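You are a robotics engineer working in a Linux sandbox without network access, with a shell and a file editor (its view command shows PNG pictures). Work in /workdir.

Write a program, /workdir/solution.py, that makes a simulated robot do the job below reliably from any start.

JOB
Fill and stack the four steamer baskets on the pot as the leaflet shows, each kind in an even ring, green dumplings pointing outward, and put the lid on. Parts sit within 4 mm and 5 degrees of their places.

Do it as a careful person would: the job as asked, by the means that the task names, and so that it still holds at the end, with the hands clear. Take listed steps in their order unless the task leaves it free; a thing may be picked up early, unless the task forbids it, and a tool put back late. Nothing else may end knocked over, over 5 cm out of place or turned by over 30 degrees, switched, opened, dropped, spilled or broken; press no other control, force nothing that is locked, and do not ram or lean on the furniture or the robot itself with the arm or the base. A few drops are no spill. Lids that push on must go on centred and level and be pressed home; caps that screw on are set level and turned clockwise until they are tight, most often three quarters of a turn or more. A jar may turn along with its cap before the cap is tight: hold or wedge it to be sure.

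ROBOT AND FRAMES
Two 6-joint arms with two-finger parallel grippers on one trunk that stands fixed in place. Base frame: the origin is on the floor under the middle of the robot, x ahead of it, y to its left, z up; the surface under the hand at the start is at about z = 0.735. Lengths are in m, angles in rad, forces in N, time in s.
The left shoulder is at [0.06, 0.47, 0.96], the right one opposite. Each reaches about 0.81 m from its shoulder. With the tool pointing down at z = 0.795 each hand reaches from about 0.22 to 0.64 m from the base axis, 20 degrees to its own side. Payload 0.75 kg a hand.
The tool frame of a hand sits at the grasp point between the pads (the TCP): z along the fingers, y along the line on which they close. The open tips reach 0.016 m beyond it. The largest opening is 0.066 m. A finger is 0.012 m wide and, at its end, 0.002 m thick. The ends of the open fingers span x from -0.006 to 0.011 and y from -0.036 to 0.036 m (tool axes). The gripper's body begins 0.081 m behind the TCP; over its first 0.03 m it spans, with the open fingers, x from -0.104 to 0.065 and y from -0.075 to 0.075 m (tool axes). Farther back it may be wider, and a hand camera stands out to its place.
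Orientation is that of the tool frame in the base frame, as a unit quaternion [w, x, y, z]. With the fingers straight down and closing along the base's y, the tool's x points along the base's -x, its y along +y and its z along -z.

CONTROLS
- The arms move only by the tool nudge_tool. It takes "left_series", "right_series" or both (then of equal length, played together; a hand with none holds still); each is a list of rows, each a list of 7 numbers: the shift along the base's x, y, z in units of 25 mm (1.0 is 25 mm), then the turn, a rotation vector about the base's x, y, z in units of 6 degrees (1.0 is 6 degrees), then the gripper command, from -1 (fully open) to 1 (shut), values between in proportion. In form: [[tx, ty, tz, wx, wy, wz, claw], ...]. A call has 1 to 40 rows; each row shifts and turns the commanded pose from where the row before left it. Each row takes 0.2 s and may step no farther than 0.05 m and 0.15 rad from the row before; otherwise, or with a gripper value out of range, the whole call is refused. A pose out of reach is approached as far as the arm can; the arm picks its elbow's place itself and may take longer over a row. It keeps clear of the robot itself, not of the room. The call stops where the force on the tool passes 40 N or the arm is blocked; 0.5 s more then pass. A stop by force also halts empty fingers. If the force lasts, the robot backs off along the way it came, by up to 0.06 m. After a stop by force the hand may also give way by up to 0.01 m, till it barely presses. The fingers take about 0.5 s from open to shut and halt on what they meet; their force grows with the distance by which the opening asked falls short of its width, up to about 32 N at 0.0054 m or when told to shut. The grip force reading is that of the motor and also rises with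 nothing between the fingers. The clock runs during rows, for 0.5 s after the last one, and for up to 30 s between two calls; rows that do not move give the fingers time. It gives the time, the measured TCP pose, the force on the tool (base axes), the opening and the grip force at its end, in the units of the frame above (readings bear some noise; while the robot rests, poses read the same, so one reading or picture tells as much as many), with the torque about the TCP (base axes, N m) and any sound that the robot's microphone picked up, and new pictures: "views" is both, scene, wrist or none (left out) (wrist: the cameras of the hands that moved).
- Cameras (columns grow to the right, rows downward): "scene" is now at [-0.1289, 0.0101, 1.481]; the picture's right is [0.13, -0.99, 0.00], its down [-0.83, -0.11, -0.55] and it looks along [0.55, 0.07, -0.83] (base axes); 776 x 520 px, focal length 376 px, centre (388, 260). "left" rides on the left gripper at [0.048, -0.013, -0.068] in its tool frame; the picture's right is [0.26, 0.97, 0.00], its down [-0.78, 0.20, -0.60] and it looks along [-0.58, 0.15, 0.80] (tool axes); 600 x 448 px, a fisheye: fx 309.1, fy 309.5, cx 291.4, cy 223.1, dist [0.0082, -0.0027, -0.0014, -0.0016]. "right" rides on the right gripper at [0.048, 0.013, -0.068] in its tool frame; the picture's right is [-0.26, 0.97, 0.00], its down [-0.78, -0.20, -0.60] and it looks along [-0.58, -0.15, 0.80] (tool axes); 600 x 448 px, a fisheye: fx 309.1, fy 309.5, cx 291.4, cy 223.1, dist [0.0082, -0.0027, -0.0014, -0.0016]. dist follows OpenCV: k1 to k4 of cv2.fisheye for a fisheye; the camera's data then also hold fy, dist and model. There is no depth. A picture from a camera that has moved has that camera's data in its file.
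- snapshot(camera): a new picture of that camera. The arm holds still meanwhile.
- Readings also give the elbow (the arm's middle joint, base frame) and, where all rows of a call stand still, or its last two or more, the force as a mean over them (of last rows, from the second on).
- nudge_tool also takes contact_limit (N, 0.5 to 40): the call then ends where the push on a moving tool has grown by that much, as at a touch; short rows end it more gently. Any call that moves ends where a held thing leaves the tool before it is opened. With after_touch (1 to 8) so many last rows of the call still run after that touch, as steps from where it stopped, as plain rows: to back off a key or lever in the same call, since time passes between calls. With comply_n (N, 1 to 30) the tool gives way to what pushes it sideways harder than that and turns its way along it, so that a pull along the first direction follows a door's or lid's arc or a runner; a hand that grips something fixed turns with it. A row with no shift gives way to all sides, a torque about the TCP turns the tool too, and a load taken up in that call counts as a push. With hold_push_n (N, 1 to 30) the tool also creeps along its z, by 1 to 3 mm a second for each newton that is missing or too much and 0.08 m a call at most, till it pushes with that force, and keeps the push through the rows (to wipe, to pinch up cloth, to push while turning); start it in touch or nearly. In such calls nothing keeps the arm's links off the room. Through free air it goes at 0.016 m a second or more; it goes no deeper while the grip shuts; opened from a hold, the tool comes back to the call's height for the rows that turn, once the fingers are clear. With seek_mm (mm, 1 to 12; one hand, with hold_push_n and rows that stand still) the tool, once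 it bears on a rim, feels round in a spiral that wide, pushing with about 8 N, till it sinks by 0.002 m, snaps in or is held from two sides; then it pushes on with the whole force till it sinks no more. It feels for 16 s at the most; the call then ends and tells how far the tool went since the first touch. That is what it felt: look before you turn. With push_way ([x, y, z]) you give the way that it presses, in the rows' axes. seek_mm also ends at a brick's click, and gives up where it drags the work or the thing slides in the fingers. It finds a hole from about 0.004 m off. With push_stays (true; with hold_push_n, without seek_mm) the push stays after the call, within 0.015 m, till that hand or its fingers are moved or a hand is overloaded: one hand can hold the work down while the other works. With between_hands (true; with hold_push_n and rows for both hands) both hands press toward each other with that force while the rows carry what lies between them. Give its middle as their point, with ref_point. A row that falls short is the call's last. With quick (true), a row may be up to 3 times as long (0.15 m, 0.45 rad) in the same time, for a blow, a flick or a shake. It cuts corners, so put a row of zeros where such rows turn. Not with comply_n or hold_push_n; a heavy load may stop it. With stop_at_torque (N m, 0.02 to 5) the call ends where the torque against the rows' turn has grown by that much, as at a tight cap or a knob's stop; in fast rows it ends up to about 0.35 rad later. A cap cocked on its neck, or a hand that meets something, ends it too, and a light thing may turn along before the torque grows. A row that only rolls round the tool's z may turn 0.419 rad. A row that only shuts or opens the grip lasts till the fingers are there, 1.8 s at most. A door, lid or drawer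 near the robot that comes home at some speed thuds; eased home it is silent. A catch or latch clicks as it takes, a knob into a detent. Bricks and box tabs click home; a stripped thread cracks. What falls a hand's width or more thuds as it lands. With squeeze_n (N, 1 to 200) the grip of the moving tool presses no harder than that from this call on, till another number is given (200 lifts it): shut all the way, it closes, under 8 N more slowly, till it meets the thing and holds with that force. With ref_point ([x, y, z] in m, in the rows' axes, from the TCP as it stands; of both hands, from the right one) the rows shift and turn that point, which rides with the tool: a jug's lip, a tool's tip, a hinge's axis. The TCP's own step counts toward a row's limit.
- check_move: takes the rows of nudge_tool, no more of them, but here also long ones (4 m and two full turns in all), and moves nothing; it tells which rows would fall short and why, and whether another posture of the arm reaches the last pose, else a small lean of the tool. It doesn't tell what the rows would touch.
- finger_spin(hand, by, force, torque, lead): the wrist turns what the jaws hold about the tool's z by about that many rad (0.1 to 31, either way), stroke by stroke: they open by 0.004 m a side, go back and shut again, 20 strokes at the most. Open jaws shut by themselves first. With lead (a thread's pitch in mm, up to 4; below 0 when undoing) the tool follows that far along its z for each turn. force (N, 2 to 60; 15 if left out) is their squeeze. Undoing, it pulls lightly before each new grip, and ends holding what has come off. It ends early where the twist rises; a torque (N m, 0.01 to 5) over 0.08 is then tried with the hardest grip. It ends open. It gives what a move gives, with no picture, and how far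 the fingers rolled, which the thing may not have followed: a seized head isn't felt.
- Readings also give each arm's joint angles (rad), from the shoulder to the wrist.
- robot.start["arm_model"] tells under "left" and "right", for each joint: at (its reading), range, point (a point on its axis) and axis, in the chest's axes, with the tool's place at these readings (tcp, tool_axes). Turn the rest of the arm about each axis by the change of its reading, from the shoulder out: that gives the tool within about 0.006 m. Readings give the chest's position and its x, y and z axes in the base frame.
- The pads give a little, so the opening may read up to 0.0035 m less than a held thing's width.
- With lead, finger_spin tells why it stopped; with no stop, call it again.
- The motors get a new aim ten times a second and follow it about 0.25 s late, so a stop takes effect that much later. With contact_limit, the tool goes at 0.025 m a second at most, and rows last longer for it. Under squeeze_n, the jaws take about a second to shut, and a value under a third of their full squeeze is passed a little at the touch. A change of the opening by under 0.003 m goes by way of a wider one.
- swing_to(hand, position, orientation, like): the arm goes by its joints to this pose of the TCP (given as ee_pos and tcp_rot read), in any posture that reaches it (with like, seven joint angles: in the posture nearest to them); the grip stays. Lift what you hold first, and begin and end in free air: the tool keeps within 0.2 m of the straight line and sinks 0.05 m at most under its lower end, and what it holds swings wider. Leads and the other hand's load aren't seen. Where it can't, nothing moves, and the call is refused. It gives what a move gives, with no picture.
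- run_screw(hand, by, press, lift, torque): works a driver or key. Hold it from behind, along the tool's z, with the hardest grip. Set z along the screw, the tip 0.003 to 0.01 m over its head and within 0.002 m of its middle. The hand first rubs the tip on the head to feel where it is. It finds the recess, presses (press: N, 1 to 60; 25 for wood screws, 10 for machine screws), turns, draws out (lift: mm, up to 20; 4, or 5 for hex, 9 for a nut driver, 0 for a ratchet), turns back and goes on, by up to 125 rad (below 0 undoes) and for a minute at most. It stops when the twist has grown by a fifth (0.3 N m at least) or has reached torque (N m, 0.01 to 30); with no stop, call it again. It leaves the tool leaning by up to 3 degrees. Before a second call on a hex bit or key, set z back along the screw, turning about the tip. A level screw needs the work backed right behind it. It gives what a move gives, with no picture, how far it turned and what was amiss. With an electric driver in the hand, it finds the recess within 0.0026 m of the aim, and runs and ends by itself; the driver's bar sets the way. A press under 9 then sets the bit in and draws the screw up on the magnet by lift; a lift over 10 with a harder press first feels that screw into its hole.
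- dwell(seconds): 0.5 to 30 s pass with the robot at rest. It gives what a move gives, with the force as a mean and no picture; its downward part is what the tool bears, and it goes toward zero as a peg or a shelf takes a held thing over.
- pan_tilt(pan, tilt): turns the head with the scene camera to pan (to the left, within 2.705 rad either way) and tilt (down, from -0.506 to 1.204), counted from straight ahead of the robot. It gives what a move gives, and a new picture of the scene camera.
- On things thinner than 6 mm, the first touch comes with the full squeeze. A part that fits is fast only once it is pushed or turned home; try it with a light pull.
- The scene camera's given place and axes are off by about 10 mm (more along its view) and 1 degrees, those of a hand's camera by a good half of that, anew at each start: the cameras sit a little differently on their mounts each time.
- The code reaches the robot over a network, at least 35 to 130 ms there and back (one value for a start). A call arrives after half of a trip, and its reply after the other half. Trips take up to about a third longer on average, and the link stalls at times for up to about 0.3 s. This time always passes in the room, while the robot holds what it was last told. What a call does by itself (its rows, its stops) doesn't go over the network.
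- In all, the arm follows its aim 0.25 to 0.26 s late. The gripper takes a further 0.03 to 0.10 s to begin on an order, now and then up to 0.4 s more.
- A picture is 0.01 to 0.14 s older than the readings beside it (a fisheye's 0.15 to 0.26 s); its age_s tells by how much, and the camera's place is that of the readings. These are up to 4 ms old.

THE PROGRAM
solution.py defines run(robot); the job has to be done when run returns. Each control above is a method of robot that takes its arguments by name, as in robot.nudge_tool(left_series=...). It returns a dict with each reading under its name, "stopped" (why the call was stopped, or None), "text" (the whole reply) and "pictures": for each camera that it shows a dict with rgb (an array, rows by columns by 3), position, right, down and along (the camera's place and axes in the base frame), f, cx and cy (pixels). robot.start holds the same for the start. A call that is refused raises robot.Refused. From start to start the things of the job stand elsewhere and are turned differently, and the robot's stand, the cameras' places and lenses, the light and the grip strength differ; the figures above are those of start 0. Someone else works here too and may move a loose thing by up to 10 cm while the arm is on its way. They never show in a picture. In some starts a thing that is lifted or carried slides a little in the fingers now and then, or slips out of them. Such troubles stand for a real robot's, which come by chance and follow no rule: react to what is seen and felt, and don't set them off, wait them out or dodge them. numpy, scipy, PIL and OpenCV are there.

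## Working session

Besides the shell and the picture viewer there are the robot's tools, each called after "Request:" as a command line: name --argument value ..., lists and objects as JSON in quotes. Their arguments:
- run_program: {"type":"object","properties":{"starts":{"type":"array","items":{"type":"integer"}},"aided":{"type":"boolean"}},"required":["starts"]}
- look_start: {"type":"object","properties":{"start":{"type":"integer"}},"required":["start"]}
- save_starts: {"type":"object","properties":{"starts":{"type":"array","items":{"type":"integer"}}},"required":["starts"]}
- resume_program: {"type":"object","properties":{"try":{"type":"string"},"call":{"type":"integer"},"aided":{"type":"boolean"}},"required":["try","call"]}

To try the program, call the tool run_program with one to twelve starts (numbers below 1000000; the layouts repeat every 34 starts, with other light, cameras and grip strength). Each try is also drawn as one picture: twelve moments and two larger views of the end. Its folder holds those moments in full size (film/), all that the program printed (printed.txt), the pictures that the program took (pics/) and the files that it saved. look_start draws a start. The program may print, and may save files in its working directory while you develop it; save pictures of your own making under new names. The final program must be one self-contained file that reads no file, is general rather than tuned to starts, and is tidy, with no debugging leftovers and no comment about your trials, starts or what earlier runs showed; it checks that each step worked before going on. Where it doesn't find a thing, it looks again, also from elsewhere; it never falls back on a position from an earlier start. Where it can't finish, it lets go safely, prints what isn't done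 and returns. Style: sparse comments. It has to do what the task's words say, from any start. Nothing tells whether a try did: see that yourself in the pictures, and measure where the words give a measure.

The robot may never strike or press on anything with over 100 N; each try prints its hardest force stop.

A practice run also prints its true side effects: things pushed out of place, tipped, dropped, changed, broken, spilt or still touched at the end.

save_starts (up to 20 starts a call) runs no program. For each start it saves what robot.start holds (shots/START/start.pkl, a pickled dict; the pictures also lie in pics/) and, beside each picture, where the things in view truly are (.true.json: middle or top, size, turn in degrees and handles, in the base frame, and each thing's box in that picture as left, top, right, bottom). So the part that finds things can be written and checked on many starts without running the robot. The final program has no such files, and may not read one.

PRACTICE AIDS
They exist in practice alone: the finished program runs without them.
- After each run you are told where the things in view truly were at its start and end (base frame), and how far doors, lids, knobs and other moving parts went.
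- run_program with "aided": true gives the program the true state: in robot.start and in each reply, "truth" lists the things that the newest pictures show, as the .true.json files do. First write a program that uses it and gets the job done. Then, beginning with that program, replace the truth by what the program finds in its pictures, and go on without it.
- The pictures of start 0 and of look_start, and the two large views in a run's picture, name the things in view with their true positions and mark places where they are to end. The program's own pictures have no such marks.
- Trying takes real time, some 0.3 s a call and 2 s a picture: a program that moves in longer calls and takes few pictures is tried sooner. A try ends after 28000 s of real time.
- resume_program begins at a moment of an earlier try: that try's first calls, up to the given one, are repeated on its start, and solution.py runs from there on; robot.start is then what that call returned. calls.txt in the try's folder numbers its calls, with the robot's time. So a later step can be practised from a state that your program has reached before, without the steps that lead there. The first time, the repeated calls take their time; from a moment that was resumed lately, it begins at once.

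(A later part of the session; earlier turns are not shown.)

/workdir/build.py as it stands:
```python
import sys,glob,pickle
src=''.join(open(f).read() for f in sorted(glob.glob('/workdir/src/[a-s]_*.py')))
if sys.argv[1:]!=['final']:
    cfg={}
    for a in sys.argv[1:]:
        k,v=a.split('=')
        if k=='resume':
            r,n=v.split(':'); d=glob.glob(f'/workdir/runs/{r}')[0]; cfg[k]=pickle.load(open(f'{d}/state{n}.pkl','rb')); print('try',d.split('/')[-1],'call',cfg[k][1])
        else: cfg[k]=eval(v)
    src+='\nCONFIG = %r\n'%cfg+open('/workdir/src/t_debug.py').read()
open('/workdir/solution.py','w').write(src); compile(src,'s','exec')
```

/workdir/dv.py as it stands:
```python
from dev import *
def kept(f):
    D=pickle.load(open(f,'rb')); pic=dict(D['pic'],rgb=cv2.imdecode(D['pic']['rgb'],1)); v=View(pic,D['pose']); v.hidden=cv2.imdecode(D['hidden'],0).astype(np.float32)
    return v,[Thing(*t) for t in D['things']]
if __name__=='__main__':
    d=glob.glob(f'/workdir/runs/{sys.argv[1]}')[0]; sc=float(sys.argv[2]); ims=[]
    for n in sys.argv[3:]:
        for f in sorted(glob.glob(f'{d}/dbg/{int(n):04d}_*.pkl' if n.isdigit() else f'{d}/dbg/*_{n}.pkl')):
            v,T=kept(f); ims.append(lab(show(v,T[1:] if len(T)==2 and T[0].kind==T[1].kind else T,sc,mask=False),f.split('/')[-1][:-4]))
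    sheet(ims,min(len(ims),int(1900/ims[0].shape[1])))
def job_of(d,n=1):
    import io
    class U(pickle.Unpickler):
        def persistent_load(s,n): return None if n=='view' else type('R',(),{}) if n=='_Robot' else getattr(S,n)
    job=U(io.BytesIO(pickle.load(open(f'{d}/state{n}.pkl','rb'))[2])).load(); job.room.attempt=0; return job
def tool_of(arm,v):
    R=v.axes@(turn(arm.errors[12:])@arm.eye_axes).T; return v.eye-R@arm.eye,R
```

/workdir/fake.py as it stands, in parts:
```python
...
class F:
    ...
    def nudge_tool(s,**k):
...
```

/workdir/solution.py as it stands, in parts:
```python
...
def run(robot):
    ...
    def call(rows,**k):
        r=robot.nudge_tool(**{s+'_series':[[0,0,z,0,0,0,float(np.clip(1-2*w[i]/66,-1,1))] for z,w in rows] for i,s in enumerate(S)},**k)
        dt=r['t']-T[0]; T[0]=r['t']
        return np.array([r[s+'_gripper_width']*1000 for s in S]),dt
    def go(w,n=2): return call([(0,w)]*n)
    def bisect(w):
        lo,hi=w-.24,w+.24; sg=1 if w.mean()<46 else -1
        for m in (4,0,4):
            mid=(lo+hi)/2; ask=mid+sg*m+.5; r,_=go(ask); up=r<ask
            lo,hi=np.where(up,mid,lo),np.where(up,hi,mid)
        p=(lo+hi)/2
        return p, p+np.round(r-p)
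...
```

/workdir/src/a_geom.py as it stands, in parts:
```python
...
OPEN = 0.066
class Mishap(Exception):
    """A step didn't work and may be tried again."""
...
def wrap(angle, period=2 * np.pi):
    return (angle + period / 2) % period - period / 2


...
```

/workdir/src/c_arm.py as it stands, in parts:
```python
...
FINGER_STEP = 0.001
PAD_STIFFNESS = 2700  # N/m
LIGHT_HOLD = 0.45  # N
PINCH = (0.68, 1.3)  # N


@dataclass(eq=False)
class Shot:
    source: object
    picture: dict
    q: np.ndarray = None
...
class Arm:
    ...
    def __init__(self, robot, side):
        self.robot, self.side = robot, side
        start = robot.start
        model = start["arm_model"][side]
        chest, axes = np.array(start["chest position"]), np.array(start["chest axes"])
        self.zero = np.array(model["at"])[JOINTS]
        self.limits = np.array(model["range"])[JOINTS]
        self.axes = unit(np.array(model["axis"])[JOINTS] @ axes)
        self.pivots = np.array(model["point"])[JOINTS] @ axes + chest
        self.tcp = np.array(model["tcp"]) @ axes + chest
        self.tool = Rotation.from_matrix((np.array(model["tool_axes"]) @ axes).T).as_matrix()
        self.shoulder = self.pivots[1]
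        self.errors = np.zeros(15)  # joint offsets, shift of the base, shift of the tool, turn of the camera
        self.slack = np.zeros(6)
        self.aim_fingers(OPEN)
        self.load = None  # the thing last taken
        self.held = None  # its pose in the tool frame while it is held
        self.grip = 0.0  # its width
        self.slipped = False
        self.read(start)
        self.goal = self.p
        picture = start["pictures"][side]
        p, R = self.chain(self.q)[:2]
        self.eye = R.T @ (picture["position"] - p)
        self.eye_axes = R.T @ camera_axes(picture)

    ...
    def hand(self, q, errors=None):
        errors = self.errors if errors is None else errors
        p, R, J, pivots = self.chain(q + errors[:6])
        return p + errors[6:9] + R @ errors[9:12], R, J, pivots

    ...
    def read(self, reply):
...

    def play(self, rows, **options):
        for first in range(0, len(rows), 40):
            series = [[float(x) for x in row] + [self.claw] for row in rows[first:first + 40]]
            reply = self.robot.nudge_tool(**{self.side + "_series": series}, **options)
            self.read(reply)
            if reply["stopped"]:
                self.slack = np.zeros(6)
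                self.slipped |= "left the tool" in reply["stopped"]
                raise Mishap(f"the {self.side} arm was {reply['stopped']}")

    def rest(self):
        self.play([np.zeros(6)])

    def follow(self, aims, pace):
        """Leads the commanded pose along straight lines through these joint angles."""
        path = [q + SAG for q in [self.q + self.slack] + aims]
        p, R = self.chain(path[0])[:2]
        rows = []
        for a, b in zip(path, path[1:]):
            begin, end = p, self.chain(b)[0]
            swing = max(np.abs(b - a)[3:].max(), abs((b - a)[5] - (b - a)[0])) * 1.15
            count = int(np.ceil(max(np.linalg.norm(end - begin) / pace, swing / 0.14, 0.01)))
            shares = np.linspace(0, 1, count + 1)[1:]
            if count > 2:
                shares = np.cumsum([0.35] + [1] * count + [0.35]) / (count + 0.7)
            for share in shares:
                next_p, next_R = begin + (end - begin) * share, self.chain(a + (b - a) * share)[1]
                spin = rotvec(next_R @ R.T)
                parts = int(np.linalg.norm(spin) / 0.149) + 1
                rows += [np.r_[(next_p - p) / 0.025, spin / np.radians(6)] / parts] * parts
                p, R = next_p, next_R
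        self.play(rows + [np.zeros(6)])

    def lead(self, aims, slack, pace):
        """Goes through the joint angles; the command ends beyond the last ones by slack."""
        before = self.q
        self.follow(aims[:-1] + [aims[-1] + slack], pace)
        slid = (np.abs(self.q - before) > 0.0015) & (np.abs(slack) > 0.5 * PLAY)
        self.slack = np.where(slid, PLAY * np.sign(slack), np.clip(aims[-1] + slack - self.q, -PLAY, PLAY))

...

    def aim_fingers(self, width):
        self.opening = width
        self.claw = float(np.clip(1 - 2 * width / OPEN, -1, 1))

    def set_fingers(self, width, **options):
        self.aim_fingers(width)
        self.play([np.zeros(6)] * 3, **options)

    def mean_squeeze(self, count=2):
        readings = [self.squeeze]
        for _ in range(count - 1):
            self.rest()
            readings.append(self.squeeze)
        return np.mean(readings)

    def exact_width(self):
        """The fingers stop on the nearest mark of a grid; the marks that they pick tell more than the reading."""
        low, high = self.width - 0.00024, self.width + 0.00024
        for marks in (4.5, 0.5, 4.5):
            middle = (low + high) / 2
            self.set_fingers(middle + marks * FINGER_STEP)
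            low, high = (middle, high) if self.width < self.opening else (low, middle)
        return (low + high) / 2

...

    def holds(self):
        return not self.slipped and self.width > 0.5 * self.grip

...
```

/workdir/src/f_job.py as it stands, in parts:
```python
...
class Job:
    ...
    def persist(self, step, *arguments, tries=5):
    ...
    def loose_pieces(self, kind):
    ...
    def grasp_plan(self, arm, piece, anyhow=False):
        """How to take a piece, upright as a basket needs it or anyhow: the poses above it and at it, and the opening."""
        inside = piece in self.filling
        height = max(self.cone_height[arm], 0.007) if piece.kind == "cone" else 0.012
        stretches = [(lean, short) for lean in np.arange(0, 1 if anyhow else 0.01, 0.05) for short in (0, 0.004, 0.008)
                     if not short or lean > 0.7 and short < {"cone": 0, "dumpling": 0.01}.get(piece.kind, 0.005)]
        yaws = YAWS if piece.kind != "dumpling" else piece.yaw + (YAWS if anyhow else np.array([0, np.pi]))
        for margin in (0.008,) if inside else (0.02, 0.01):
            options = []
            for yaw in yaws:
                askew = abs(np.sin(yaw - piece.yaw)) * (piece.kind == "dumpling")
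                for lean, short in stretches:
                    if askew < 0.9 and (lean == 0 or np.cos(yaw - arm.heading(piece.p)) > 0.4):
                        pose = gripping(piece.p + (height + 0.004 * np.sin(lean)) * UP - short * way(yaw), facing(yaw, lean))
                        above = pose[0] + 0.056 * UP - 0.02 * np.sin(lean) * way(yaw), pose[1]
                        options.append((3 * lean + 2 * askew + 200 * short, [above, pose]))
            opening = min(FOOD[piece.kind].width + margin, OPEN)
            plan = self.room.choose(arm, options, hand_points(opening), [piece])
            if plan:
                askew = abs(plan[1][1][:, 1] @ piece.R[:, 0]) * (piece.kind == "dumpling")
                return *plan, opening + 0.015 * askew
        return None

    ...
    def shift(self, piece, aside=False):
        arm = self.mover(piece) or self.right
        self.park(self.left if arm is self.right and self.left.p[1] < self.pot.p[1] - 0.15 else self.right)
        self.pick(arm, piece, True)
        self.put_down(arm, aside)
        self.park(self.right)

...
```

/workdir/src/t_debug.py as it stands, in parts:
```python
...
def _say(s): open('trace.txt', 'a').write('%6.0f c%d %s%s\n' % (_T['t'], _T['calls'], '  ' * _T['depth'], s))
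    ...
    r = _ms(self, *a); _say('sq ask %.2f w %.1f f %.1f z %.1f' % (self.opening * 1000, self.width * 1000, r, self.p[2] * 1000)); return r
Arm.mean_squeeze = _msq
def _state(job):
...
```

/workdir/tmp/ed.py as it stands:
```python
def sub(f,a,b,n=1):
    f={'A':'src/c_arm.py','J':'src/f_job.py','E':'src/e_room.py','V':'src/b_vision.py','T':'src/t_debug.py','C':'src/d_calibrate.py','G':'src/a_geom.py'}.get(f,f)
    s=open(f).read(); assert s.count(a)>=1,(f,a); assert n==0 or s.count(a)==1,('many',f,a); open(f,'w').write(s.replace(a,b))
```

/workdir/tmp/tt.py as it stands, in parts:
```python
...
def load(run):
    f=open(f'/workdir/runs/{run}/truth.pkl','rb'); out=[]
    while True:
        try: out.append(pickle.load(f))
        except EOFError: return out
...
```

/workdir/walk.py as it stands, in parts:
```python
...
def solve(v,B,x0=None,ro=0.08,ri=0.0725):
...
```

Request:
run_program --starts '[1,6,16]' --aided true

```text
start 1: the program ran to its end; ended at 151 s after 124 calls; force stops 0; side effects: none; picture: runs/040_start1/film.png
truly, at the start (base frame, m): steamer pot middle [0.542, 0.125, 0.784], turned -90.0 degrees; bamboo steamer basket middle [0.378, 0.487, 0.774], turned -90.0 degrees; frozen white bun middle [0.34, -0.035, 0.763], turned 0.0 degrees; frozen white bun middle [0.319, -0.127, 0.763], turned 4.0 degrees; frozen white bun middle [0.301, -0.195, 0.763], turned 24.0 degrees; bamboo steamer basket middle [0.378, 0.307, 0.774], turned -53.0 degrees; frozen yellow corn cone middle [0.597, -0.248, 0.764], turned -88.0 degrees; frozen yellow corn cone middle [0.42, -0.115, 0.764], turned -3.0 degrees; frozen yellow corn cone middle [0.42, -0.195, 0.764], turned -9.0 degrees; frozen yellow corn cone middle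 [0.42, -0.275, 0.764], turned -3.0 degrees; bamboo steamer basket middle [0.586, 0.583, 0.773], turned 30.0 degrees; frozen green dumpling middle [0.531, -0.054, 0.761], turned 158.0 degrees; frozen green dumpling middle [0.484, -0.132, 0.761], turned 149.0 degrees; frozen green dumpling middle [0.502, -0.276, 0.761], turned -170.0 degrees; frozen green dumpling middle [0.339, -0.29, 0.761], turned 115.0 degrees; bamboo steamer basket middle [0.556, 0.307, 0.774], turned 21.0 degrees
truly, at the end (base frame, m): steamer pot middle [0.542, 0.125, 0.784], turned -90.0 degrees; bamboo steamer basket middle [0.378, 0.487, 0.774], turned -90.0 degrees; frozen white bun middle [0.34, -0.035, 0.763], turned 0.0 degrees; frozen white bun middle [0.319, -0.127, 0.763], turned 4.0 degrees; frozen white bun middle [0.301, -0.195, 0.763], turned 24.0 degrees; bamboo steamer basket middle [0.378, 0.307, 0.774], turned -53.0 degrees; frozen yellow corn cone middle [0.597, -0.248, 0.764], turned -88.0 degrees; frozen yellow corn cone middle [0.42, -0.115, 0.764], turned -3.0 degrees; frozen yellow corn cone middle [0.42, -0.195, 0.764], turned -9.0 degrees; frozen yellow corn cone middle [0.42, -0.275, 0.764], turned -3.0 degrees; bamboo steamer basket middle [0.586, 0.583, 0.773], turned 30.0 degrees; frozen green dumpling middle [0.531, -0.054, 0.761], turned 158.0 degrees; frozen green dumpling middle [0.484, -0.132, 0.761], turned 149.0 degrees; frozen green dumpling middle [0.502, -0.276, 0.761], turned -170.0 degrees; frozen green dumpling middle [0.339, -0.29, 0.761], turned 115.0 degrees; bamboo steamer basket middle [0.556, 0.307, 0.774], turned 21.0 degrees

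start 6: the program ran to its end; ended at 150 s after 124 calls; force stops 0; side effects: none; picture: runs/040_start6/film.png
truly, at the start (base frame, m): steamer pot middle [0.592, 0.075, 0.784], turned -90.0 degrees; bamboo steamer basket middle [0.428, 0.437, 0.774], turned -90.0 degrees; frozen white bun middle [0.39, -0.085, 0.763], turned 0.0 degrees; frozen white bun middle [0.351, -0.152, 0.763], turned -108.0 degrees; frozen white bun middle [0.356, -0.243, 0.763], turned 140.0 degrees; bamboo steamer basket middle [0.428, 0.257, 0.774], turned -53.0 degrees; frozen yellow corn cone middle [0.47, -0.085, 0.764], turned 8.0 degrees; frozen yellow corn cone middle [0.47, -0.165, 0.764], turned -3.0 degrees; frozen yellow corn cone middle [0.47, -0.245, 0.764], turned -9.0 degrees; frozen yellow corn cone middle [0.47, -0.325, 0.764], turned -3.0 degrees; bamboo steamer basket middle [0.606, 0.437, 0.774], turned -16.0 degrees; frozen green dumpling middle [0.605, -0.073, 0.761], turned -143.0 degrees; frozen green dumpling middle [0.534, -0.149, 0.761], turned 27.0 degrees; frozen green dumpling middle [0.55, -0.245, 0.761], turned -5.0 degrees; frozen green dumpling middle [0.565, -0.313, 0.761], turned 117.0 degrees; bamboo steamer basket middle [0.606, 0.257, 0.774], turned 21.0 degrees
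truly, at the end (base frame, m): steamer pot middle [0.592, 0.075, 0.784], turned -90.0 degrees; bamboo steamer basket middle [0.428, 0.437, 0.774], turned -90.0 degrees; frozen white bun middle [0.39, -0.085, 0.763], turned 0.0 degrees; frozen white bun middle [0.351, -0.152, 0.763], turned -108.0 degrees; frozen white bun middle [0.356, -0.243, 0.763], turned 140.0 degrees; bamboo steamer basket middle [0.428, 0.257, 0.774], turned -53.0 degrees; frozen yellow corn cone middle [0.47, -0.085, 0.764], turned 8.0 degrees; frozen yellow corn cone middle [0.47, -0.165, 0.764], turned -3.0 degrees; frozen yellow corn cone middle [0.47, -0.245, 0.764], turned -9.0 degrees; frozen yellow corn cone middle [0.47, -0.325, 0.764], turned -3.0 degrees; bamboo steamer basket middle [0.606, 0.437, 0.774], turned -16.0 degrees; frozen green dumpling middle [0.605, -0.073, 0.761], turned -143.0 degrees; frozen green dumpling middle [0.534, -0.149, 0.761], turned 27.0 degrees; frozen green dumpling middle [0.55, -0.245, 0.761], turned -5.0 degrees; frozen green dumpling middle [0.565, -0.313, 0.761], turned 117.0 degrees; bamboo steamer basket middle [0.606, 0.257, 0.774], turned 21.0 degrees

start 16: the program ran to its end; ended at 159 s after 124 calls; force stops 0; side effects: none; picture: runs/040_start16/film.png
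truly, at the start (base frame, m): steamer pot middle [0.542, 0.025, 0.784], turned -90.0 degrees; bamboo steamer basket middle [0.343, 0.458, 0.774], turned -16.0 degrees; frozen white bun middle [0.302, -0.123, 0.763], turned -172.0 degrees; frozen white bun middle [0.313, -0.2, 0.763], turned 83.0 degrees; frozen white bun middle [0.34, -0.295, 0.763], turned -5.0 degrees; bamboo steamer basket middle [0.378, 0.207, 0.774], turned -53.0 degrees; frozen yellow corn cone middle [0.404, -0.153, 0.764], turned -162.0 degrees; frozen yellow corn cone middle [0.42, -0.215, 0.764], turned -2.0 degrees; frozen yellow corn cone middle [0.42, -0.295, 0.764], turned -9.0 degrees; frozen yellow corn cone middle [0.42, -0.375, 0.764], turned -3.0 degrees; bamboo steamer basket middle [0.634, 0.435, 0.774], turned -2.0 degrees; frozen green dumpling middle [0.5, -0.135, 0.761], turned 8.0 degrees; frozen green dumpling middle [0.518, -0.197, 0.761], turned -116.0 degrees; frozen green dumpling middle [0.34, -0.366, 0.761], turned -104.0 degrees; frozen green dumpling middle [0.5, -0.332, 0.761], turned -75.0 degrees; bamboo steamer basket middle [0.556, 0.207, 0.774], turned 21.0 degrees
truly, at the end (base frame, m): steamer pot middle [0.542, 0.025, 0.784], turned -90.0 degrees; bamboo steamer basket middle [0.343, 0.458, 0.774], turned -16.0 degrees; frozen white bun middle [0.302, -0.123, 0.763], turned -172.0 degrees; frozen white bun middle [0.313, -0.2, 0.763], turned 83.0 degrees; frozen white bun middle [0.34, -0.295, 0.763], turned -5.0 degrees; bamboo steamer basket middle [0.378, 0.207, 0.774], turned -53.0 degrees; frozen yellow corn cone middle [0.404, -0.153, 0.764], turned -162.0 degrees; frozen yellow corn cone middle [0.42, -0.215, 0.764], turned -2.0 degrees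; frozen yellow corn cone middle [0.42, -0.295, 0.764], turned -9.0 degrees; frozen yellow corn cone middle [0.42, -0.375, 0.764], turned -3.0 degrees; bamboo steamer basket middle [0.634, 0.435, 0.774], turned -2.0 degrees; frozen green dumpling middle [0.5, -0.135, 0.761], turned 8.0 degrees; frozen green dumpling middle [0.518, -0.197, 0.761], turned -116.0 degrees; frozen green dumpling middle [0.34, -0.366, 0.761], turned -104.0 degrees; frozen green dumpling middle [0.5, -0.332, 0.761], turned -75.0 degrees; bamboo steamer basket middle [0.556, 0.207, 0.774], turned 21.0 degrees
```

```bash
cd /workdir; python3 - <<'EOF'
import pickle,numpy as np,glob
L=[pickle.load(open(f,'rb')) for f in sorted(glob.glob('runs/040_*/lat.pkl'))]
for rows in zip(*L):
    print(rows[0][0],'%3d'%rows[0][1],' | '.join('%s  moved %s %.1fs'%(' '.join('%5.2f'%x for x in r[4]),' '.join('%4.1f'%x for x in r[3]-r[2]),r[5]) for r in rows))
EOF
```

```text
s   2 -0.18  0.00  moved  1.8  2.1 1.1s | -0.02 -0.02  moved  1.9  1.9 1.2s |  0.00  0.00  moved  2.2  2.2 1.3s
s   2 -0.38  0.36  moved  1.5  2.4 1.7s | -0.16  0.04  moved  1.8  2.0 1.2s |  0.02  0.02  moved  1.8  1.8 1.2s
s   2  0.06 -0.16  moved  2.1  1.9 1.2s | -0.02 -0.08  moved  2.1  2.1 1.2s | -0.02 -0.02  moved  1.9  1.9 1.6s
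s   2 -0.36  0.00  moved  1.8  2.1 1.1s |  0.04 -0.04  moved  1.9  2.1 1.8s |  0.00  0.00  moved  1.9  1.9 1.1s
s  -2 -0.10 -0.06  moved -2.3 -1.9 1.2s | -0.36  0.02  moved -2.4 -2.0 1.2s |  0.06 -0.00  moved -2.1 -2.1 1.1s
s  -2 -0.44 -0.02  moved -2.3 -2.0 1.5s |  0.02  0.08  moved -2.2 -1.8 1.6s |  0.06  0.00  moved -1.8 -2.1 1.4s
s  -2 -0.02 -0.08  moved -2.1 -2.2 1.7s |  0.04  0.12  moved -2.1 -1.9 1.2s | -0.06  0.06  moved -1.9 -2.1 1.4s
s  -2 -0.02 -0.08  moved -2.0 -2.0 1.6s | -0.08 -0.02  moved -2.1 -1.9 1.6s |  0.12 -0.06  moved -1.9 -2.1 1.6s
s   1 -0.04 -0.16  moved  0.9  0.9 1.1s | -0.38 -0.10  moved  0.5  1.0 1.2s | -0.18 -0.00  moved  0.7  0.9 1.2s
s   1  0.02 -0.04  moved  0.9  1.0 1.2s |  0.02  0.02  moved  1.1  1.0 1.2s |  0.02  0.00  moved  0.8  0.9 1.1s
s  -1 -0.10 -0.08  moved -1.2 -1.2 1.2s | -0.06 -0.06  moved -0.9 -1.0 1.2s | -0.02 -0.30  moved -1.1 -1.4 1.2s
s  -1 -0.14  0.04  moved -1.1 -1.0 1.2s | -0.24  0.06  moved -1.1 -1.0 1.7s |  0.24  0.02  moved -0.8 -1.2 1.2s
i   4  0.02 -0.04  moved -0.0 -0.1 1.8s | -0.04 -0.06  moved -0.0 -0.0 1.6s | -0.06 -0.02  moved -0.0 -0.1 1.5s
i   4  0.44 -0.02  moved  0.5  0.0 1.6s | -0.06 -0.34  moved  0.0 -0.4 1.6s |  0.06 -0.34  moved  0.0 -0.5 1.5s
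i   4 -0.04 -0.04  moved -0.1 -0.1 1.6s |  0.08 -0.04  moved -0.0 -0.1 1.6s | -0.06 -0.42  moved -0.0 -0.4 1.4s
i   6  0.02 -0.02  moved  0.2 -0.2 1.7s | -0.08 -0.06  moved  0.0 -0.1 1.8s |  0.06  0.06  moved  0.0 -0.0 2.0s
i   6 -0.04  0.02  moved  0.0 -0.0 1.9s |  0.04  0.02  moved  0.2  0.2 1.8s | -0.06 -0.06  moved -0.0 -0.1 1.8s
i   6  0.04  0.02  moved  0.2 -0.1 1.7s |  0.00  0.06  moved  0.1  0.2 1.9s |  0.00  0.00  moved  0.0 -0.0 1.8s
i   9  0.04  0.02  moved -0.0  0.0 1.8s |  0.00 -0.04  moved  0.1 -0.0 1.8s |  0.00  0.00  moved  0.0 -0.0 1.8s
i   9  0.26  0.42  moved  0.1  0.6 1.3s |  0.00 -0.00  moved  0.1  0.0 1.8s |  0.00  0.02  moved  0.0 -0.1 1.8s
i   9 -0.04 -0.02  moved  0.1  0.0 1.7s |  0.46  0.46  moved  0.6  0.4 1.6s |  0.00  0.04  moved  0.0 -0.1 1.6s
i  14 -0.04  0.04  moved -0.0 -0.2 1.8s | -0.04 -0.06  moved -0.0 -0.0 1.8s |  0.00 -0.06  moved  0.0 -0.1 1.8s
i  14  0.04 -0.04  moved -0.2 -0.0 1.7s |  0.06  0.06  moved  0.0  0.0 1.8s |  0.00  0.00  moved  0.0 -0.0 1.8s
i  14 -0.04  0.04  moved -0.0 -0.2 1.9s | -0.06 -0.04  moved -0.0 -0.1 1.8s |  0.00  0.00  moved  0.0 -0.0 1.8s
j   4  0.00 -0.02  moved -4.0 -3.8 1.8s |  0.00  0.06  moved -4.0 -4.1 1.8s | -0.06 -0.12  moved -4.0 -4.0 1.6s
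j   4  0.00  0.42  moved -4.0 -3.5 1.6s |  0.00  0.02  moved -4.0 -3.9 1.8s |  0.00 -0.40  moved -3.9 -4.3 1.6s
j   7  0.00 -0.06  moved -4.0 -4.2 1.8s |  0.00  0.00  moved -4.0 -4.0 1.6s |  0.00  0.00  moved -3.9 -3.9 1.8s
j   7  0.00  0.04  moved -4.0 -4.1 1.7s |  0.00  0.00  moved -4.0 -4.0 1.8s | -0.06  0.00  moved -3.9 -3.9 1.9s
j  12  0.00  0.00  moved -4.0 -4.1 1.8s |  0.00  0.00  moved -4.0 -4.0 2.0s | -0.02  0.04  moved -4.0 -4.1 1.9s
j  12  0.00  0.00  moved -4.0 -4.1 1.8s |  0.00  0.00  moved -4.0 -4.0 1.8s |  0.00 -0.04  moved -4.0 -4.2 1.8s
```

```bash
cd /workdir; python3 - <<'EOF'
s=open('solution.py').read()
s=s.replace("def go(w,n=2): return call([(0,w)]*n)","def go(w,n=2): return call([(0,w)]*n,squeeze_n=200)")
a=s.index("    ops=")
s=s[:a]+'''    ops=[(c,d) for c in (2,5,12) for d in (4,8) for k in range(5)]
    for c,d in ops:
        ask=41.5+rng.uniform(0,1,2)
        w,dt=call([(0,ask+d),(0,ask),(0,ask)],squeeze_n=c)
        q,new=bisect(w); log.append((c,d,ask,w,(q-p+.5)%1-.5,dt,q)); p,at=q,new
    pickle.dump(log,open('lat.pkl','wb'))
'''
open('solution.py','w').write(s)
EOF
```

```text
(no output)
```

Request:
run_program --starts '[1,16]' --aided true

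```text
start 1: the program ran to its end; ended at 158 s after 124 calls; force stops 0; side effects: none; picture: runs/041_start1/film.png
truly, at the start (base frame, m): steamer pot middle [0.542, 0.125, 0.784], turned -90.0 degrees; bamboo steamer basket middle [0.378, 0.487, 0.774], turned -90.0 degrees; frozen white bun middle [0.34, -0.035, 0.763], turned 0.0 degrees; frozen white bun middle [0.319, -0.127, 0.763], turned 4.0 degrees; frozen white bun middle [0.301, -0.195, 0.763], turned 24.0 degrees; bamboo steamer basket middle [0.378, 0.307, 0.774], turned -53.0 degrees; frozen yellow corn cone middle [0.597, -0.248, 0.764], turned -88.0 degrees; frozen yellow corn cone middle [0.42, -0.115, 0.764], turned -3.0 degrees; frozen yellow corn cone middle [0.42, -0.195, 0.764], turned -9.0 degrees; frozen yellow corn cone middle [0.42, -0.275, 0.764], turned -3.0 degrees; bamboo steamer basket middle [0.586, 0.583, 0.773], turned 30.0 degrees; frozen green dumpling middle [0.531, -0.054, 0.761], turned 158.0 degrees; frozen green dumpling middle [0.484, -0.132, 0.761], turned 149.0 degrees; frozen green dumpling middle [0.502, -0.276, 0.761], turned -170.0 degrees; frozen green dumpling middle [0.339, -0.29, 0.761], turned 115.0 degrees; bamboo steamer basket middle [0.556, 0.307, 0.774], turned 21.0 degrees
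truly, at the end (base frame, m): steamer pot middle [0.542, 0.125, 0.784], turned -90.0 degrees; bamboo steamer basket middle [0.378, 0.487, 0.774], turned -90.0 degrees; frozen white bun middle [0.34, -0.035, 0.763], turned 0.0 degrees; frozen white bun middle [0.319, -0.127, 0.763], turned 4.0 degrees; frozen white bun middle [0.301, -0.195, 0.763], turned 24.0 degrees; bamboo steamer basket middle [0.378, 0.307, 0.774], turned -53.0 degrees; frozen yellow corn cone middle [0.597, -0.248, 0.764], turned -88.0 degrees; frozen yellow corn cone middle [0.42, -0.115, 0.764], turned -3.0 degrees; frozen yellow corn cone middle [0.42, -0.195, 0.764], turned -9.0 degrees; frozen yellow corn cone middle [0.42, -0.275, 0.764], turned -3.0 degrees; bamboo steamer basket middle [0.586, 0.583, 0.773], turned 30.0 degrees; frozen green dumpling middle [0.531, -0.054, 0.761], turned 158.0 degrees; frozen green dumpling middle [0.484, -0.132, 0.761], turned 149.0 degrees; frozen green dumpling middle [0.502, -0.276, 0.761], turned -170.0 degrees; frozen green dumpling middle [0.339, -0.29, 0.761], turned 115.0 degrees; bamboo steamer basket middle [0.556, 0.307, 0.774], turned 21.0 degrees

start 16: the program ran to its end; ended at 170 s after 124 calls; force stops 0; side effects: none; picture: runs/041_start16/film.png
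truly, at the start (base frame, m): steamer pot middle [0.542, 0.025, 0.784], turned -90.0 degrees; bamboo steamer basket middle [0.343, 0.458, 0.774], turned -16.0 degrees; frozen white bun middle [0.302, -0.123, 0.763], turned -172.0 degrees; frozen white bun middle [0.313, -0.2, 0.763], turned 83.0 degrees; frozen white bun middle [0.34, -0.295, 0.763], turned -5.0 degrees; bamboo steamer basket middle [0.378, 0.207, 0.774], turned -53.0 degrees; frozen yellow corn cone middle [0.404, -0.153, 0.764], turned -162.0 degrees; frozen yellow corn cone middle [0.42, -0.215, 0.764], turned -2.0 degrees; frozen yellow corn cone middle [0.42, -0.295, 0.764], turned -9.0 degrees; frozen yellow corn cone middle [0.42, -0.375, 0.764], turned -3.0 degrees; bamboo steamer basket middle [0.634, 0.435, 0.774], turned -2.0 degrees; frozen green dumpling middle [0.5, -0.135, 0.761], turned 8.0 degrees; frozen green dumpling middle [0.518, -0.197, 0.761], turned -116.0 degrees; frozen green dumpling middle [0.34, -0.366, 0.761], turned -104.0 degrees; frozen green dumpling middle [0.5, -0.332, 0.761], turned -75.0 degrees; bamboo steamer basket middle [0.556, 0.207, 0.774], turned 21.0 degrees
truly, at the end (base frame, m): steamer pot middle [0.542, 0.025, 0.784], turned -90.0 degrees; bamboo steamer basket middle [0.343, 0.458, 0.774], turned -16.0 degrees; frozen white bun middle [0.302, -0.123, 0.763], turned -172.0 degrees; frozen white bun middle [0.313, -0.2, 0.763], turned 83.0 degrees; frozen white bun middle [0.34, -0.295, 0.763], turned -5.0 degrees; bamboo steamer basket middle [0.378, 0.207, 0.774], turned -53.0 degrees; frozen yellow corn cone middle [0.404, -0.153, 0.764], turned -162.0 degrees; frozen yellow corn cone middle [0.42, -0.215, 0.764], turned -2.0 degrees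; frozen yellow corn cone middle [0.42, -0.295, 0.764], turned -9.0 degrees; frozen yellow corn cone middle [0.42, -0.375, 0.764], turned -3.0 degrees; bamboo steamer basket middle [0.634, 0.435, 0.774], turned -2.0 degrees; frozen green dumpling middle [0.5, -0.135, 0.761], turned 8.0 degrees; frozen green dumpling middle [0.518, -0.197, 0.761], turned -116.0 degrees; frozen green dumpling middle [0.34, -0.366, 0.761], turned -104.0 degrees; frozen green dumpling middle [0.5, -0.332, 0.761], turned -75.0 degrees; bamboo steamer basket middle [0.556, 0.207, 0.774], turned 21.0 degrees
```

```bash
cd /workdir; python3 - <<'EOF'
import pickle,numpy as np,glob
L=[pickle.load(open(f,'rb')) for f in sorted(glob.glob('runs/041_*/lat.pkl'))]
for rows in zip(*L):
    print('%2d'%rows[0][0],'%3d'%rows[0][1],' | '.join('%s  err %s b-w %s %.1fs'%(' '.join('%5.2f'%x for x in r[4]),' '.join('%5.2f'%x for x in r[6]-r[2]),' '.join('%5.2f'%x for x in r[6]-r[3]),r[5]) for r in rows))
EOF
```

```text
 2   4 -0.04 -0.20  err -0.01 -0.46 b-w -0.03  0.21 1.8s | -0.04  0.04  err -0.20  0.93 b-w -0.03  0.15 1.2s
 2   4  0.00  0.00  err  0.17  0.29 b-w -0.03  0.21 1.4s | -0.06 -0.02  err -0.18 -0.54 b-w -0.09  0.03 1.7s
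 2   4  0.00  0.00  err  0.12  0.30 b-w -0.03  0.21 1.2s |  0.02 -0.06  err  0.71 -0.45 b-w  0.03 -0.03 1.5s
 2   4  0.00  0.00  err -0.53 -0.62 b-w -0.03  0.21 1.2s | -0.44 -0.06  err -0.44  0.22 b-w  0.09 -0.09 1.9s
 2   4  0.00  0.00  err -0.01 -0.47 b-w -0.03  0.21 1.4s | -0.30  0.02  err  3.07  0.81 b-w -0.21  0.03 2.1s
 2   8  0.02 -0.12  err -0.53 -0.66 b-w  0.09  0.09 2.1s | -0.42 -0.28  err  0.26  0.25 b-w -0.03 -0.15 1.6s
 2   8  0.16  0.00  err  0.40 -0.55 b-w -0.15  0.09 2.7s |  0.20 -0.02  err -0.63 -0.11 b-w -0.03  0.03 2.3s
 2   8 -0.46  0.00  err -0.54 -0.55 b-w  0.09  0.09 2.3s | -0.32 -0.06  err  0.60  0.52 b-w -0.15 -0.03 2.2s
 2   8 -0.42 -0.24  err -0.79  0.30 b-w -0.03  0.15 2.2s |  0.44  0.12  err  2.36 -0.67 b-w -0.21  0.09 2.6s
 2   8 -0.18  0.46  err  0.32  0.21 b-w  0.09 -0.09 2.3s |  0.22  0.00  err -0.02 -0.05 b-w -0.09  0.09 2.3s
 5   4  0.00  0.00  err  0.49  0.79 b-w  0.09 -0.09 1.1s | -0.10 -0.20  err  2.12 -0.50 b-w -0.09  0.09 1.9s
 5   4  0.00  0.02  err  0.21 -0.67 b-w  0.09  0.03 1.4s |  0.10 -0.22  err  3.92  0.81 b-w -0.09 -0.03 2.0s
 5   4  0.00 -0.14  err  0.08  0.03 b-w  0.09 -0.21 1.2s | -0.06 -0.02  err  1.23  1.23 b-w  0.15  0.15 2.4s
 5   4  0.00  0.00  err  0.01  1.11 b-w  0.09  0.09 1.9s | -0.06  0.20  err  0.83  0.28 b-w  0.09 -0.15 1.9s
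 5   4  0.00  0.00  err  0.54  0.58 b-w  0.09  0.09 1.4s | -0.06  0.00  err  1.51  0.07 b-w  0.03 -0.15 1.9s
 5   8 -0.06  0.36  err  1.46 -0.51 b-w  0.03 -0.15 2.0s | -0.08  0.44  err  4.88  0.00 b-w  0.15  0.09 2.6s
 5   8 -0.22  0.14  err  4.36  4.02 b-w -0.09 -0.21 2.5s |  0.04 -0.02  err -0.51  1.58 b-w  0.09 -0.03 2.1s
 5   8  0.46  0.10  err -0.45 -0.85 b-w -0.03  0.09 1.6s |  0.34  0.04  err -0.23 -0.22 b-w  0.03 -0.09 2.7s
 5   8  0.00  0.12  err -0.70 -0.69 b-w -0.03 -0.09 1.5s |  0.08  0.06  err  0.90 -0.20 b-w -0.09 -0.03 2.3s
 5   8  0.04  0.30  err  2.70 -0.62 b-w -0.09  0.21 2.1s | -0.04  0.08  err  1.28  0.57 b-w -0.03  0.15 2.3s
12   4  0.00  0.10  err  1.34  0.28 b-w -0.09 -0.09 1.7s |  0.02 -0.36  err -0.09 -0.24 b-w  0.09  0.09 1.6s
12   4  0.08 -0.22  err  0.51 -0.17 b-w  0.09  0.09 2.1s |  0.00  0.00  err -0.18 -0.29 b-w  0.09  0.09 1.2s
12   4 -0.02  0.04  err  1.56  0.30 b-w -0.03  0.03 2.0s |  0.02  0.00  err  0.53 -0.46 b-w -0.09  0.09 1.2s
12   4 -0.16 -0.22  err  0.07  0.11 b-w -0.09  0.21 1.6s | -0.02  0.00  err -0.18 -0.23 b-w  0.09  0.09 1.6s
12   4 -0.14  0.18  err  2.46  0.11 b-w -0.03  0.09 1.8s |  0.00  0.02  err -0.26  0.25 b-w  0.09 -0.09 1.2s
12   8  0.12 -0.48  err  2.40  0.48 b-w  0.09 -0.09 2.1s |  0.42 -0.08  err -0.35 -0.13 b-w -0.09  0.03 1.6s
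12   8 -0.28 -0.06  err  0.44  0.04 b-w -0.09 -0.15 2.1s |  0.20  0.34  err  0.47 -0.43 b-w -0.09 -0.03 1.4s
12   8 -0.24 -0.06  err  0.42 -0.06 b-w -0.03  0.09 1.6s |  0.38  0.12  err -0.31  0.05 b-w  0.09  0.09 1.7s
12   8 -0.16  0.06  err -0.38  0.14 b-w -0.09 -0.15 1.3s | -0.12  0.34  err  0.17 -0.45 b-w -0.03  0.03 1.4s
12   8  0.04  0.30  err  0.05  0.12 b-w -0.15  0.15 2.3s | -0.08 -0.32  err -0.09 -0.21 b-w  0.09 -0.09 1.6s
```

```bash
cd /workdir; cat > tmp/e6.py <<'EOF'
import sys; sys.path.insert(0,'tmp')
from ed import sub
def between(a,b,new,f='src/c_arm.py'):
    s=open(f).read(); i=s.index(a); j=s.index(b,i); open(f,'w').write(s[:i]+new+s[j:])
between('    def play(self','    def rest(self','''    def play(self, rows, **options):
        """A row may hold a claw value of its own."""
        for first in range(0, len(rows), 40):
            series = [[float(x) for x in (*row, claw(self.opening))][:7] for row in rows[first:first + 40]]
            reply = self.robot.nudge_tool(**{self.side + "_series": series}, **options)
            self.read(reply)
            if reply["stopped"]:
                self.slack = np.zeros(6)
                self.slipped |= "left the tool" in reply["stopped"]
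                raise Mishap(f"the {self.side} arm was {reply['stopped']}")

''')
between('    def aim_fingers(self','    def mean_squeeze','''    def set_fingers(self, width, rows=3, **options):
        self.opening = width
        self.play([STILL] * rows, **options)

''')
between('    def exact_width','    def holds','''    def shuffle_fingers(self, width):
        """The fingers stop on the nearest mark of a coarse grid, which shifts when they close under a force limit."""
        self.opening = width
        self.play([(*STILL, claw(width + 0.009)), STILL, STILL], squeeze_n=12)

    def exact_width(self):
        """The marks on which the fingers stop tell more than the reading does."""
        low, high = self.width - 0.00024, self.width + 0.00024
        for marks in (4.5, 0.5, 4.5):
            middle = (low + high) / 2
            self.set_fingers(middle + marks * FINGER_STEP, 2, squeeze_n=200)
            low, high = (middle, high) if self.width < self.opening else (low, middle)
        return (low + high) / 2

    def sink(self, depth):
        self.slack = np.zeros(6)
        self.lead([self.q - np.linalg.solve(self.hand(self.q)[2], [0, 0, depth, 0, 0, 0])], self.slack, 0.01)

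    def pinch(self, widest, narrowest):
        """Closes on a brittle thing in steps finer than the fingers' grid till it is just held; False if it isn't met."""
        self.lead([self.q], np.zeros(6), 0.01)  # a command beyond the joints would let them creep
        reached, force, sunk = widest, 0, 0
        for k in range(120):
            self.shuffle_fingers(reached + 0.002 + 0.38 * k % 1 * FINGER_STEP)
            drift = np.clip(self.p[2] - self.goal[2], -0.005 - sunk, 0.005 - sunk)
            if k % 3 == 0 and abs(drift) > 0.001:
                self.sink(drift)
                sunk += drift
            least, most = 0.0001, min(0.0004, (PINCH[1] - force) / PAD_STIFFNESS)
            if abs(wrap(reached - self.width - (least + most) / 2, FINGER_STEP)) > 0.00022:
                continue
            step = (reached - self.exact_width()) % FINGER_STEP
            if not least < step < most:
                continue
            self.set_fingers(reached - step + 0.4 * FINGER_STEP, 2)
            if self.width > self.opening:
                continue
            reached, force = reached - step, self.mean_squeeze()
            if force > 0.35:
                force = (force + self.mean_squeeze(3)) / 2
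            if force > PINCH[0]:
                return True
            if reached < narrowest:
                break
        return False

''')
sub('A','''        self.aim_fingers(OPEN)
''','''        self.opening = OPEN  # as asked of the fingers
''')
sub('A','self.play([np.zeros(6)])','self.play([STILL])')
sub('A','self.play(rows + [np.zeros(6)])','self.play(rows + [STILL])')
sub('A','''

@dataclass(eq=False)
class Shot:''','''STILL = (0, 0, 0, 0, 0, 0)


def claw(width):
    return np.clip(1 - 2 * width / OPEN, -1, 1)


@dataclass(eq=False)
class Shot:''')
sub('A','PINCH = (0.68, 1.3)  # N','PINCH = (0.68, 1.3)  # N, enough to lift a cone and too little to break it')
s=open('src/f_job.py').read()
import re
s=re.sub(r'arm\.aim_fingers\((.*)\)\n',r'arm.opening = \1\n',s); open('src/f_job.py','w').write(s)
sub('J','max(self.cone_height[arm], 0.007)','max(self.cone_height[arm], 0.008)')
sub('T',"Arm.mean_squeeze = _msq","""Arm.mean_squeeze = _msq""")
EOF
python3 tmp/e6.py; grep -n "aim_fingers\|\.claw" src/*.py; grep -n "arm.opening = " src/f_job.py; grep -B8 -A3 "hand's way" runs/039_start27/trace.txt | head -24 | cut -c1-230
```

```text
264:            arm.opening = OPEN
340:            arm.opening = plan[2]
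552:            arm.opening = plan[2]
645:            arm.opening = WALL_OPENING
   193 c105 note_food [v105]
   193 c105   -> bun3 cone4 dumpling4 purse4
   193 c106 note_food [v106]
   193 c106   -> bun3 cone4 dumpling4 purse4
   193 c106 pick r cone(413.0 -255.0 746.9 y0.0 t0.0) True
   198 c107   mv r n1 to 414.8 -254.0 822.4 err[0.0 0.2 0.9] rot0.2 F[-5 -2 2] w58.0 q4,5,6[-0.1 0.9 0.0] calls1 
   198 c108   fit v108 cone q1.00 s1.00 d[1.4 0.1 0.4] t0.0
   208 c117   mv r n2 to 416.2 -253.9 766.8 err[0.9 1.4 5.2] rot1.2 F[-4 -2 0] w58.0 q4,5,6[-0.0 0.8 0.0] calls9 -0.9 -0.9 -0.3 0.1 1.1 2.2 3.3 3.8 5.2
   208 c117   EXC Mishap("something is in the right hand's way")
   208 c117 recover 
   212 c120   mv r n1 to 417.4 -252.3 822.1 err[2.4 1.8 -1.1] rot0.5 F[0 0 -4] w58.0 q4,5,6[-0.0 0.9 0.0] calls1 
   215 c121   mv r n1 to 330.0 -480.0 1100.0 err[-2.8 -0.5 4.1] rot0.8 F[1 0 -3] w58.0 q4,5,6[-0.1 1.7 -0.0] calls1 
```

```bash
cd /workdir; python3 build.py exp=1; cat >> solution.py <<'EOF'

def experiment(job):
    try:
        job.persist(job.survey, tries=3)
        for piece in sorted(job.loose_pieces("cone"), key=lambda p: p.p[1])[:2]:
            job.shift(piece, True)
        print('DONE', round(_T['t']))
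    except Exception as e:
        _say(traceback.format_exc()); print('FAILED', repr(e))
EOF
python3 - <<'EOF'
import sys; sys.path.insert(0,'/workdir')
from dv import *
# local smoke test of the pinch against a model of the fingers
job=job_of('runs/034_start3',5); arm=job.right; rng=np.random.default_rng(0)
class R:
    def __init__(s): s.w=50.0; s.n=0; s.cap=200; s.cone=rng.uniform(37.4,38.65); s.peak=0
    def nudge_tool(s,right_series,squeeze_n=None):
        s.n+=1; s.cap=squeeze_n or s.cap
        for r in right_series:
            assert len(r)==7
            ask=(1-r[6])*33
            if s.cap<100 and ask<s.w-4: s.w+=rng.normal(0,0.25)
            s.w+=round(ask-s.w)
        s.peak=max(s.peak,s.cone-s.w)
        return dict(stopped=None,w=round(s.w/0.35)*0.35e-3,f=abs(max(s.cone-s.w,0)*2.7+rng.normal(0,0.15)))
def read(r): arm.width,arm.squeeze=r['w'],r['f']
arm.read=read; arm.goal=arm.p; out=[]
for k in range(300):
    arm.robot=R(); ok=arm.pinch(0.03875,0.0366); out.append((ok,arm.robot.n,arm.robot.peak))
out=np.array(out); print(out[:,0].mean(),np.percentile(out[:,1],[50,90,100]),np.percentile(out[:,2],[0,5,50,95,100]))
EOF
```

```text
1.0 [ 62.  100.1 187. ] [0.1886 0.2569 0.387  0.6452 1.5411]
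```

Request:
run_program --starts '[6,16]' --aided true

```text
start 6: the program ran to its end; ended at 231 s after 140 calls; force stops 0; side effects: none; picture: runs/042_start6/film.png
truly, at the start (base frame, m): steamer pot middle [0.592, 0.075, 0.784], turned -90.0 degrees; bamboo steamer basket middle [0.428, 0.437, 0.774], turned -90.0 degrees; frozen white bun middle [0.39, -0.085, 0.763], turned 0.0 degrees; frozen white bun middle [0.351, -0.152, 0.763], turned -108.0 degrees; frozen white bun middle [0.356, -0.243, 0.763], turned 140.0 degrees; bamboo steamer basket middle [0.428, 0.257, 0.774], turned -53.0 degrees; frozen yellow corn cone middle [0.47, -0.085, 0.764], turned 8.0 degrees; frozen yellow corn cone middle [0.47, -0.165, 0.764], turned -3.0 degrees; frozen yellow corn cone middle [0.47, -0.245, 0.764], turned -9.0 degrees; frozen yellow corn cone middle [0.47, -0.325, 0.764], turned -3.0 degrees; bamboo steamer basket middle [0.606, 0.437, 0.774], turned -16.0 degrees; frozen green dumpling middle [0.605, -0.073, 0.761], turned -143.0 degrees; frozen green dumpling middle [0.534, -0.149, 0.761], turned 27.0 degrees; frozen green dumpling middle [0.55, -0.245, 0.761], turned -5.0 degrees; frozen green dumpling middle [0.565, -0.313, 0.761], turned 117.0 degrees; bamboo steamer basket middle [0.606, 0.257, 0.774], turned 21.0 degrees
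truly, at the end (base frame, m): steamer pot middle [0.592, 0.075, 0.784], turned -90.0 degrees; bamboo steamer basket middle [0.428, 0.437, 0.774], turned -90.0 degrees; frozen white bun middle [0.39, -0.085, 0.763], turned 0.0 degrees; frozen white bun middle [0.351, -0.152, 0.763], turned -108.0 degrees; frozen white bun middle [0.356, -0.243, 0.763], turned 140.0 degrees; bamboo steamer basket middle [0.428, 0.257, 0.774], turned -53.0 degrees; frozen yellow corn cone middle [0.47, -0.085, 0.764], turned 8.0 degrees; frozen yellow corn cone middle [0.47, -0.165, 0.764], turned -3.0 degrees; frozen yellow corn cone middle [0.45, -0.241, 0.764], turned -9.0 degrees; frozen yellow corn cone middle [0.484, -0.313, 0.764], turned -3.0 degrees; bamboo steamer basket middle [0.606, 0.437, 0.774], turned -16.0 degrees; frozen green dumpling middle [0.605, -0.073, 0.761], turned -143.0 degrees; frozen green dumpling middle [0.534, -0.149, 0.761], turned 27.0 degrees; frozen green dumpling middle [0.55, -0.245, 0.761], turned -5.0 degrees; frozen green dumpling middle [0.565, -0.313, 0.761], turned 117.0 degrees; bamboo steamer basket middle [0.606, 0.257, 0.774], turned 21.0 degrees
DONE 231

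start 16: the program ran to its end; ended at 366 s after 231 calls; force stops 0; side effects: none; picture: runs/042_start16/film.png
truly, at the start (base frame, m): steamer pot middle [0.542, 0.025, 0.784], turned -90.0 degrees; bamboo steamer basket middle [0.343, 0.458, 0.774], turned -16.0 degrees; frozen white bun middle [0.302, -0.123, 0.763], turned -172.0 degrees; frozen white bun middle [0.313, -0.2, 0.763], turned 83.0 degrees; frozen white bun middle [0.34, -0.295, 0.763], turned -5.0 degrees; bamboo steamer basket middle [0.378, 0.207, 0.774], turned -53.0 degrees; frozen yellow corn cone middle [0.404, -0.153, 0.764], turned -162.0 degrees; frozen yellow corn cone middle [0.42, -0.215, 0.764], turned -2.0 degrees; frozen yellow corn cone middle [0.42, -0.295, 0.764], turned -9.0 degrees; frozen yellow corn cone middle [0.42, -0.375, 0.764], turned -3.0 degrees; bamboo steamer basket middle [0.634, 0.435, 0.774], turned -2.0 degrees; frozen green dumpling middle [0.5, -0.135, 0.761], turned 8.0 degrees; frozen green dumpling middle [0.518, -0.197, 0.761], turned -116.0 degrees; frozen green dumpling middle [0.34, -0.366, 0.761], turned -104.0 degrees; frozen green dumpling middle [0.5, -0.332, 0.761], turned -75.0 degrees; bamboo steamer basket middle [0.556, 0.207, 0.774], turned 21.0 degrees
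truly, at the end (base frame, m): steamer pot middle [0.542, 0.025, 0.784], turned -90.0 degrees; bamboo steamer basket middle [0.343, 0.459, 0.774], turned -16.0 degrees; frozen white bun middle [0.302, -0.123, 0.763], turned -172.0 degrees; frozen white bun middle [0.313, -0.2, 0.763], turned 83.0 degrees; frozen white bun middle [0.34, -0.295, 0.763], turned -5.0 degrees; bamboo steamer basket middle [0.378, 0.207, 0.774], turned -53.0 degrees; frozen yellow corn cone middle [0.404, -0.153, 0.764], turned -162.0 degrees; frozen yellow corn cone middle [0.42, -0.215, 0.764], turned -2.0 degrees; frozen yellow corn cone middle [0.413, -0.288, 0.764], turned -9.0 degrees; frozen yellow corn cone middle [0.413, -0.359, 0.764], turned 0.0 degrees; bamboo steamer basket middle [0.634, 0.435, 0.774], turned -2.0 degrees; frozen green dumpling middle [0.5, -0.135, 0.761], turned 8.0 degrees; frozen green dumpling middle [0.518, -0.197, 0.761], turned -116.0 degrees; frozen green dumpling middle [0.34, -0.366, 0.761], turned -104.0 degrees; frozen green dumpling middle [0.5, -0.332, 0.761], turned -75.0 degrees; bamboo steamer basket middle [0.556, 0.207, 0.774], turned 21.0 degrees
DONE 366
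```

```bash
cd /workdir; python3 tmp/cn3.py 042 v | tr '|' '\n' | cut -c1-150; grep -h "sq ask" runs/042_*/trace.txt | awk '{print $1,$5,$7,$9,$11}' | paste -sd'|' | cut -c1-1500
```

```text
start16 c37 r z19.0>19.7 ask37.5(-0.1) w37.4 f1.1 144s >1.2 
 c155 r z19.2>19.3 ask38.3(-0.1) w38.2 f0.9 94s >0.9
start6 c36 r z19.1>20.2 ask38.9(-0.2) w38.6 f0.6 51s >0.9 
 c90 r z18.7>19.6 ask38.6(-0.3) w38.6 f0.9 56s >1.1
115 38.83 38.4 0.1 767.5|145 38.67 38.4 0.0 767.3|158 38.37 38.0 0.1 766.8|168 38.13 37.6 0.1 766.8|207 37.81 37.6 0.7 767.1|208 37.81 37.6 0.5 767.1|226 37.61 37.4 0.6 766.9|228 37.61 37.4 0.7 766.9|237 37.47 37.4 1.2 766.9|238 37.47 37.4 1.1 766.9|242 37.47 37.4 1.2 823.6|266 39.01 38.6 0.1 767.2|275 38.77 38.6 0.1 767.8|283 38.61 38.4 0.4 768.0|285 38.61 38.4 0.6 768.0|317 38.43 38.4 0.1 767.4|351 38.33 38.2 0.9 766.6|352 38.33 38.2 0.9 766.6|357 38.33 38.2 0.9 824.0|98 39.03 38.9 0.7 766.1|100 39.03 38.9 0.4 766.2|139 38.85 38.6 1.1 766.9|141 38.85 38.6 0.6 766.9|145 38.85 38.6 0.9 823.2|200 38.91 38.6 0.2 766.5|216 38.61 38.6 0.7 766.4|218 38.61 38.6 0.9 766.4|222 38.61 38.6 1.1 822.8
```

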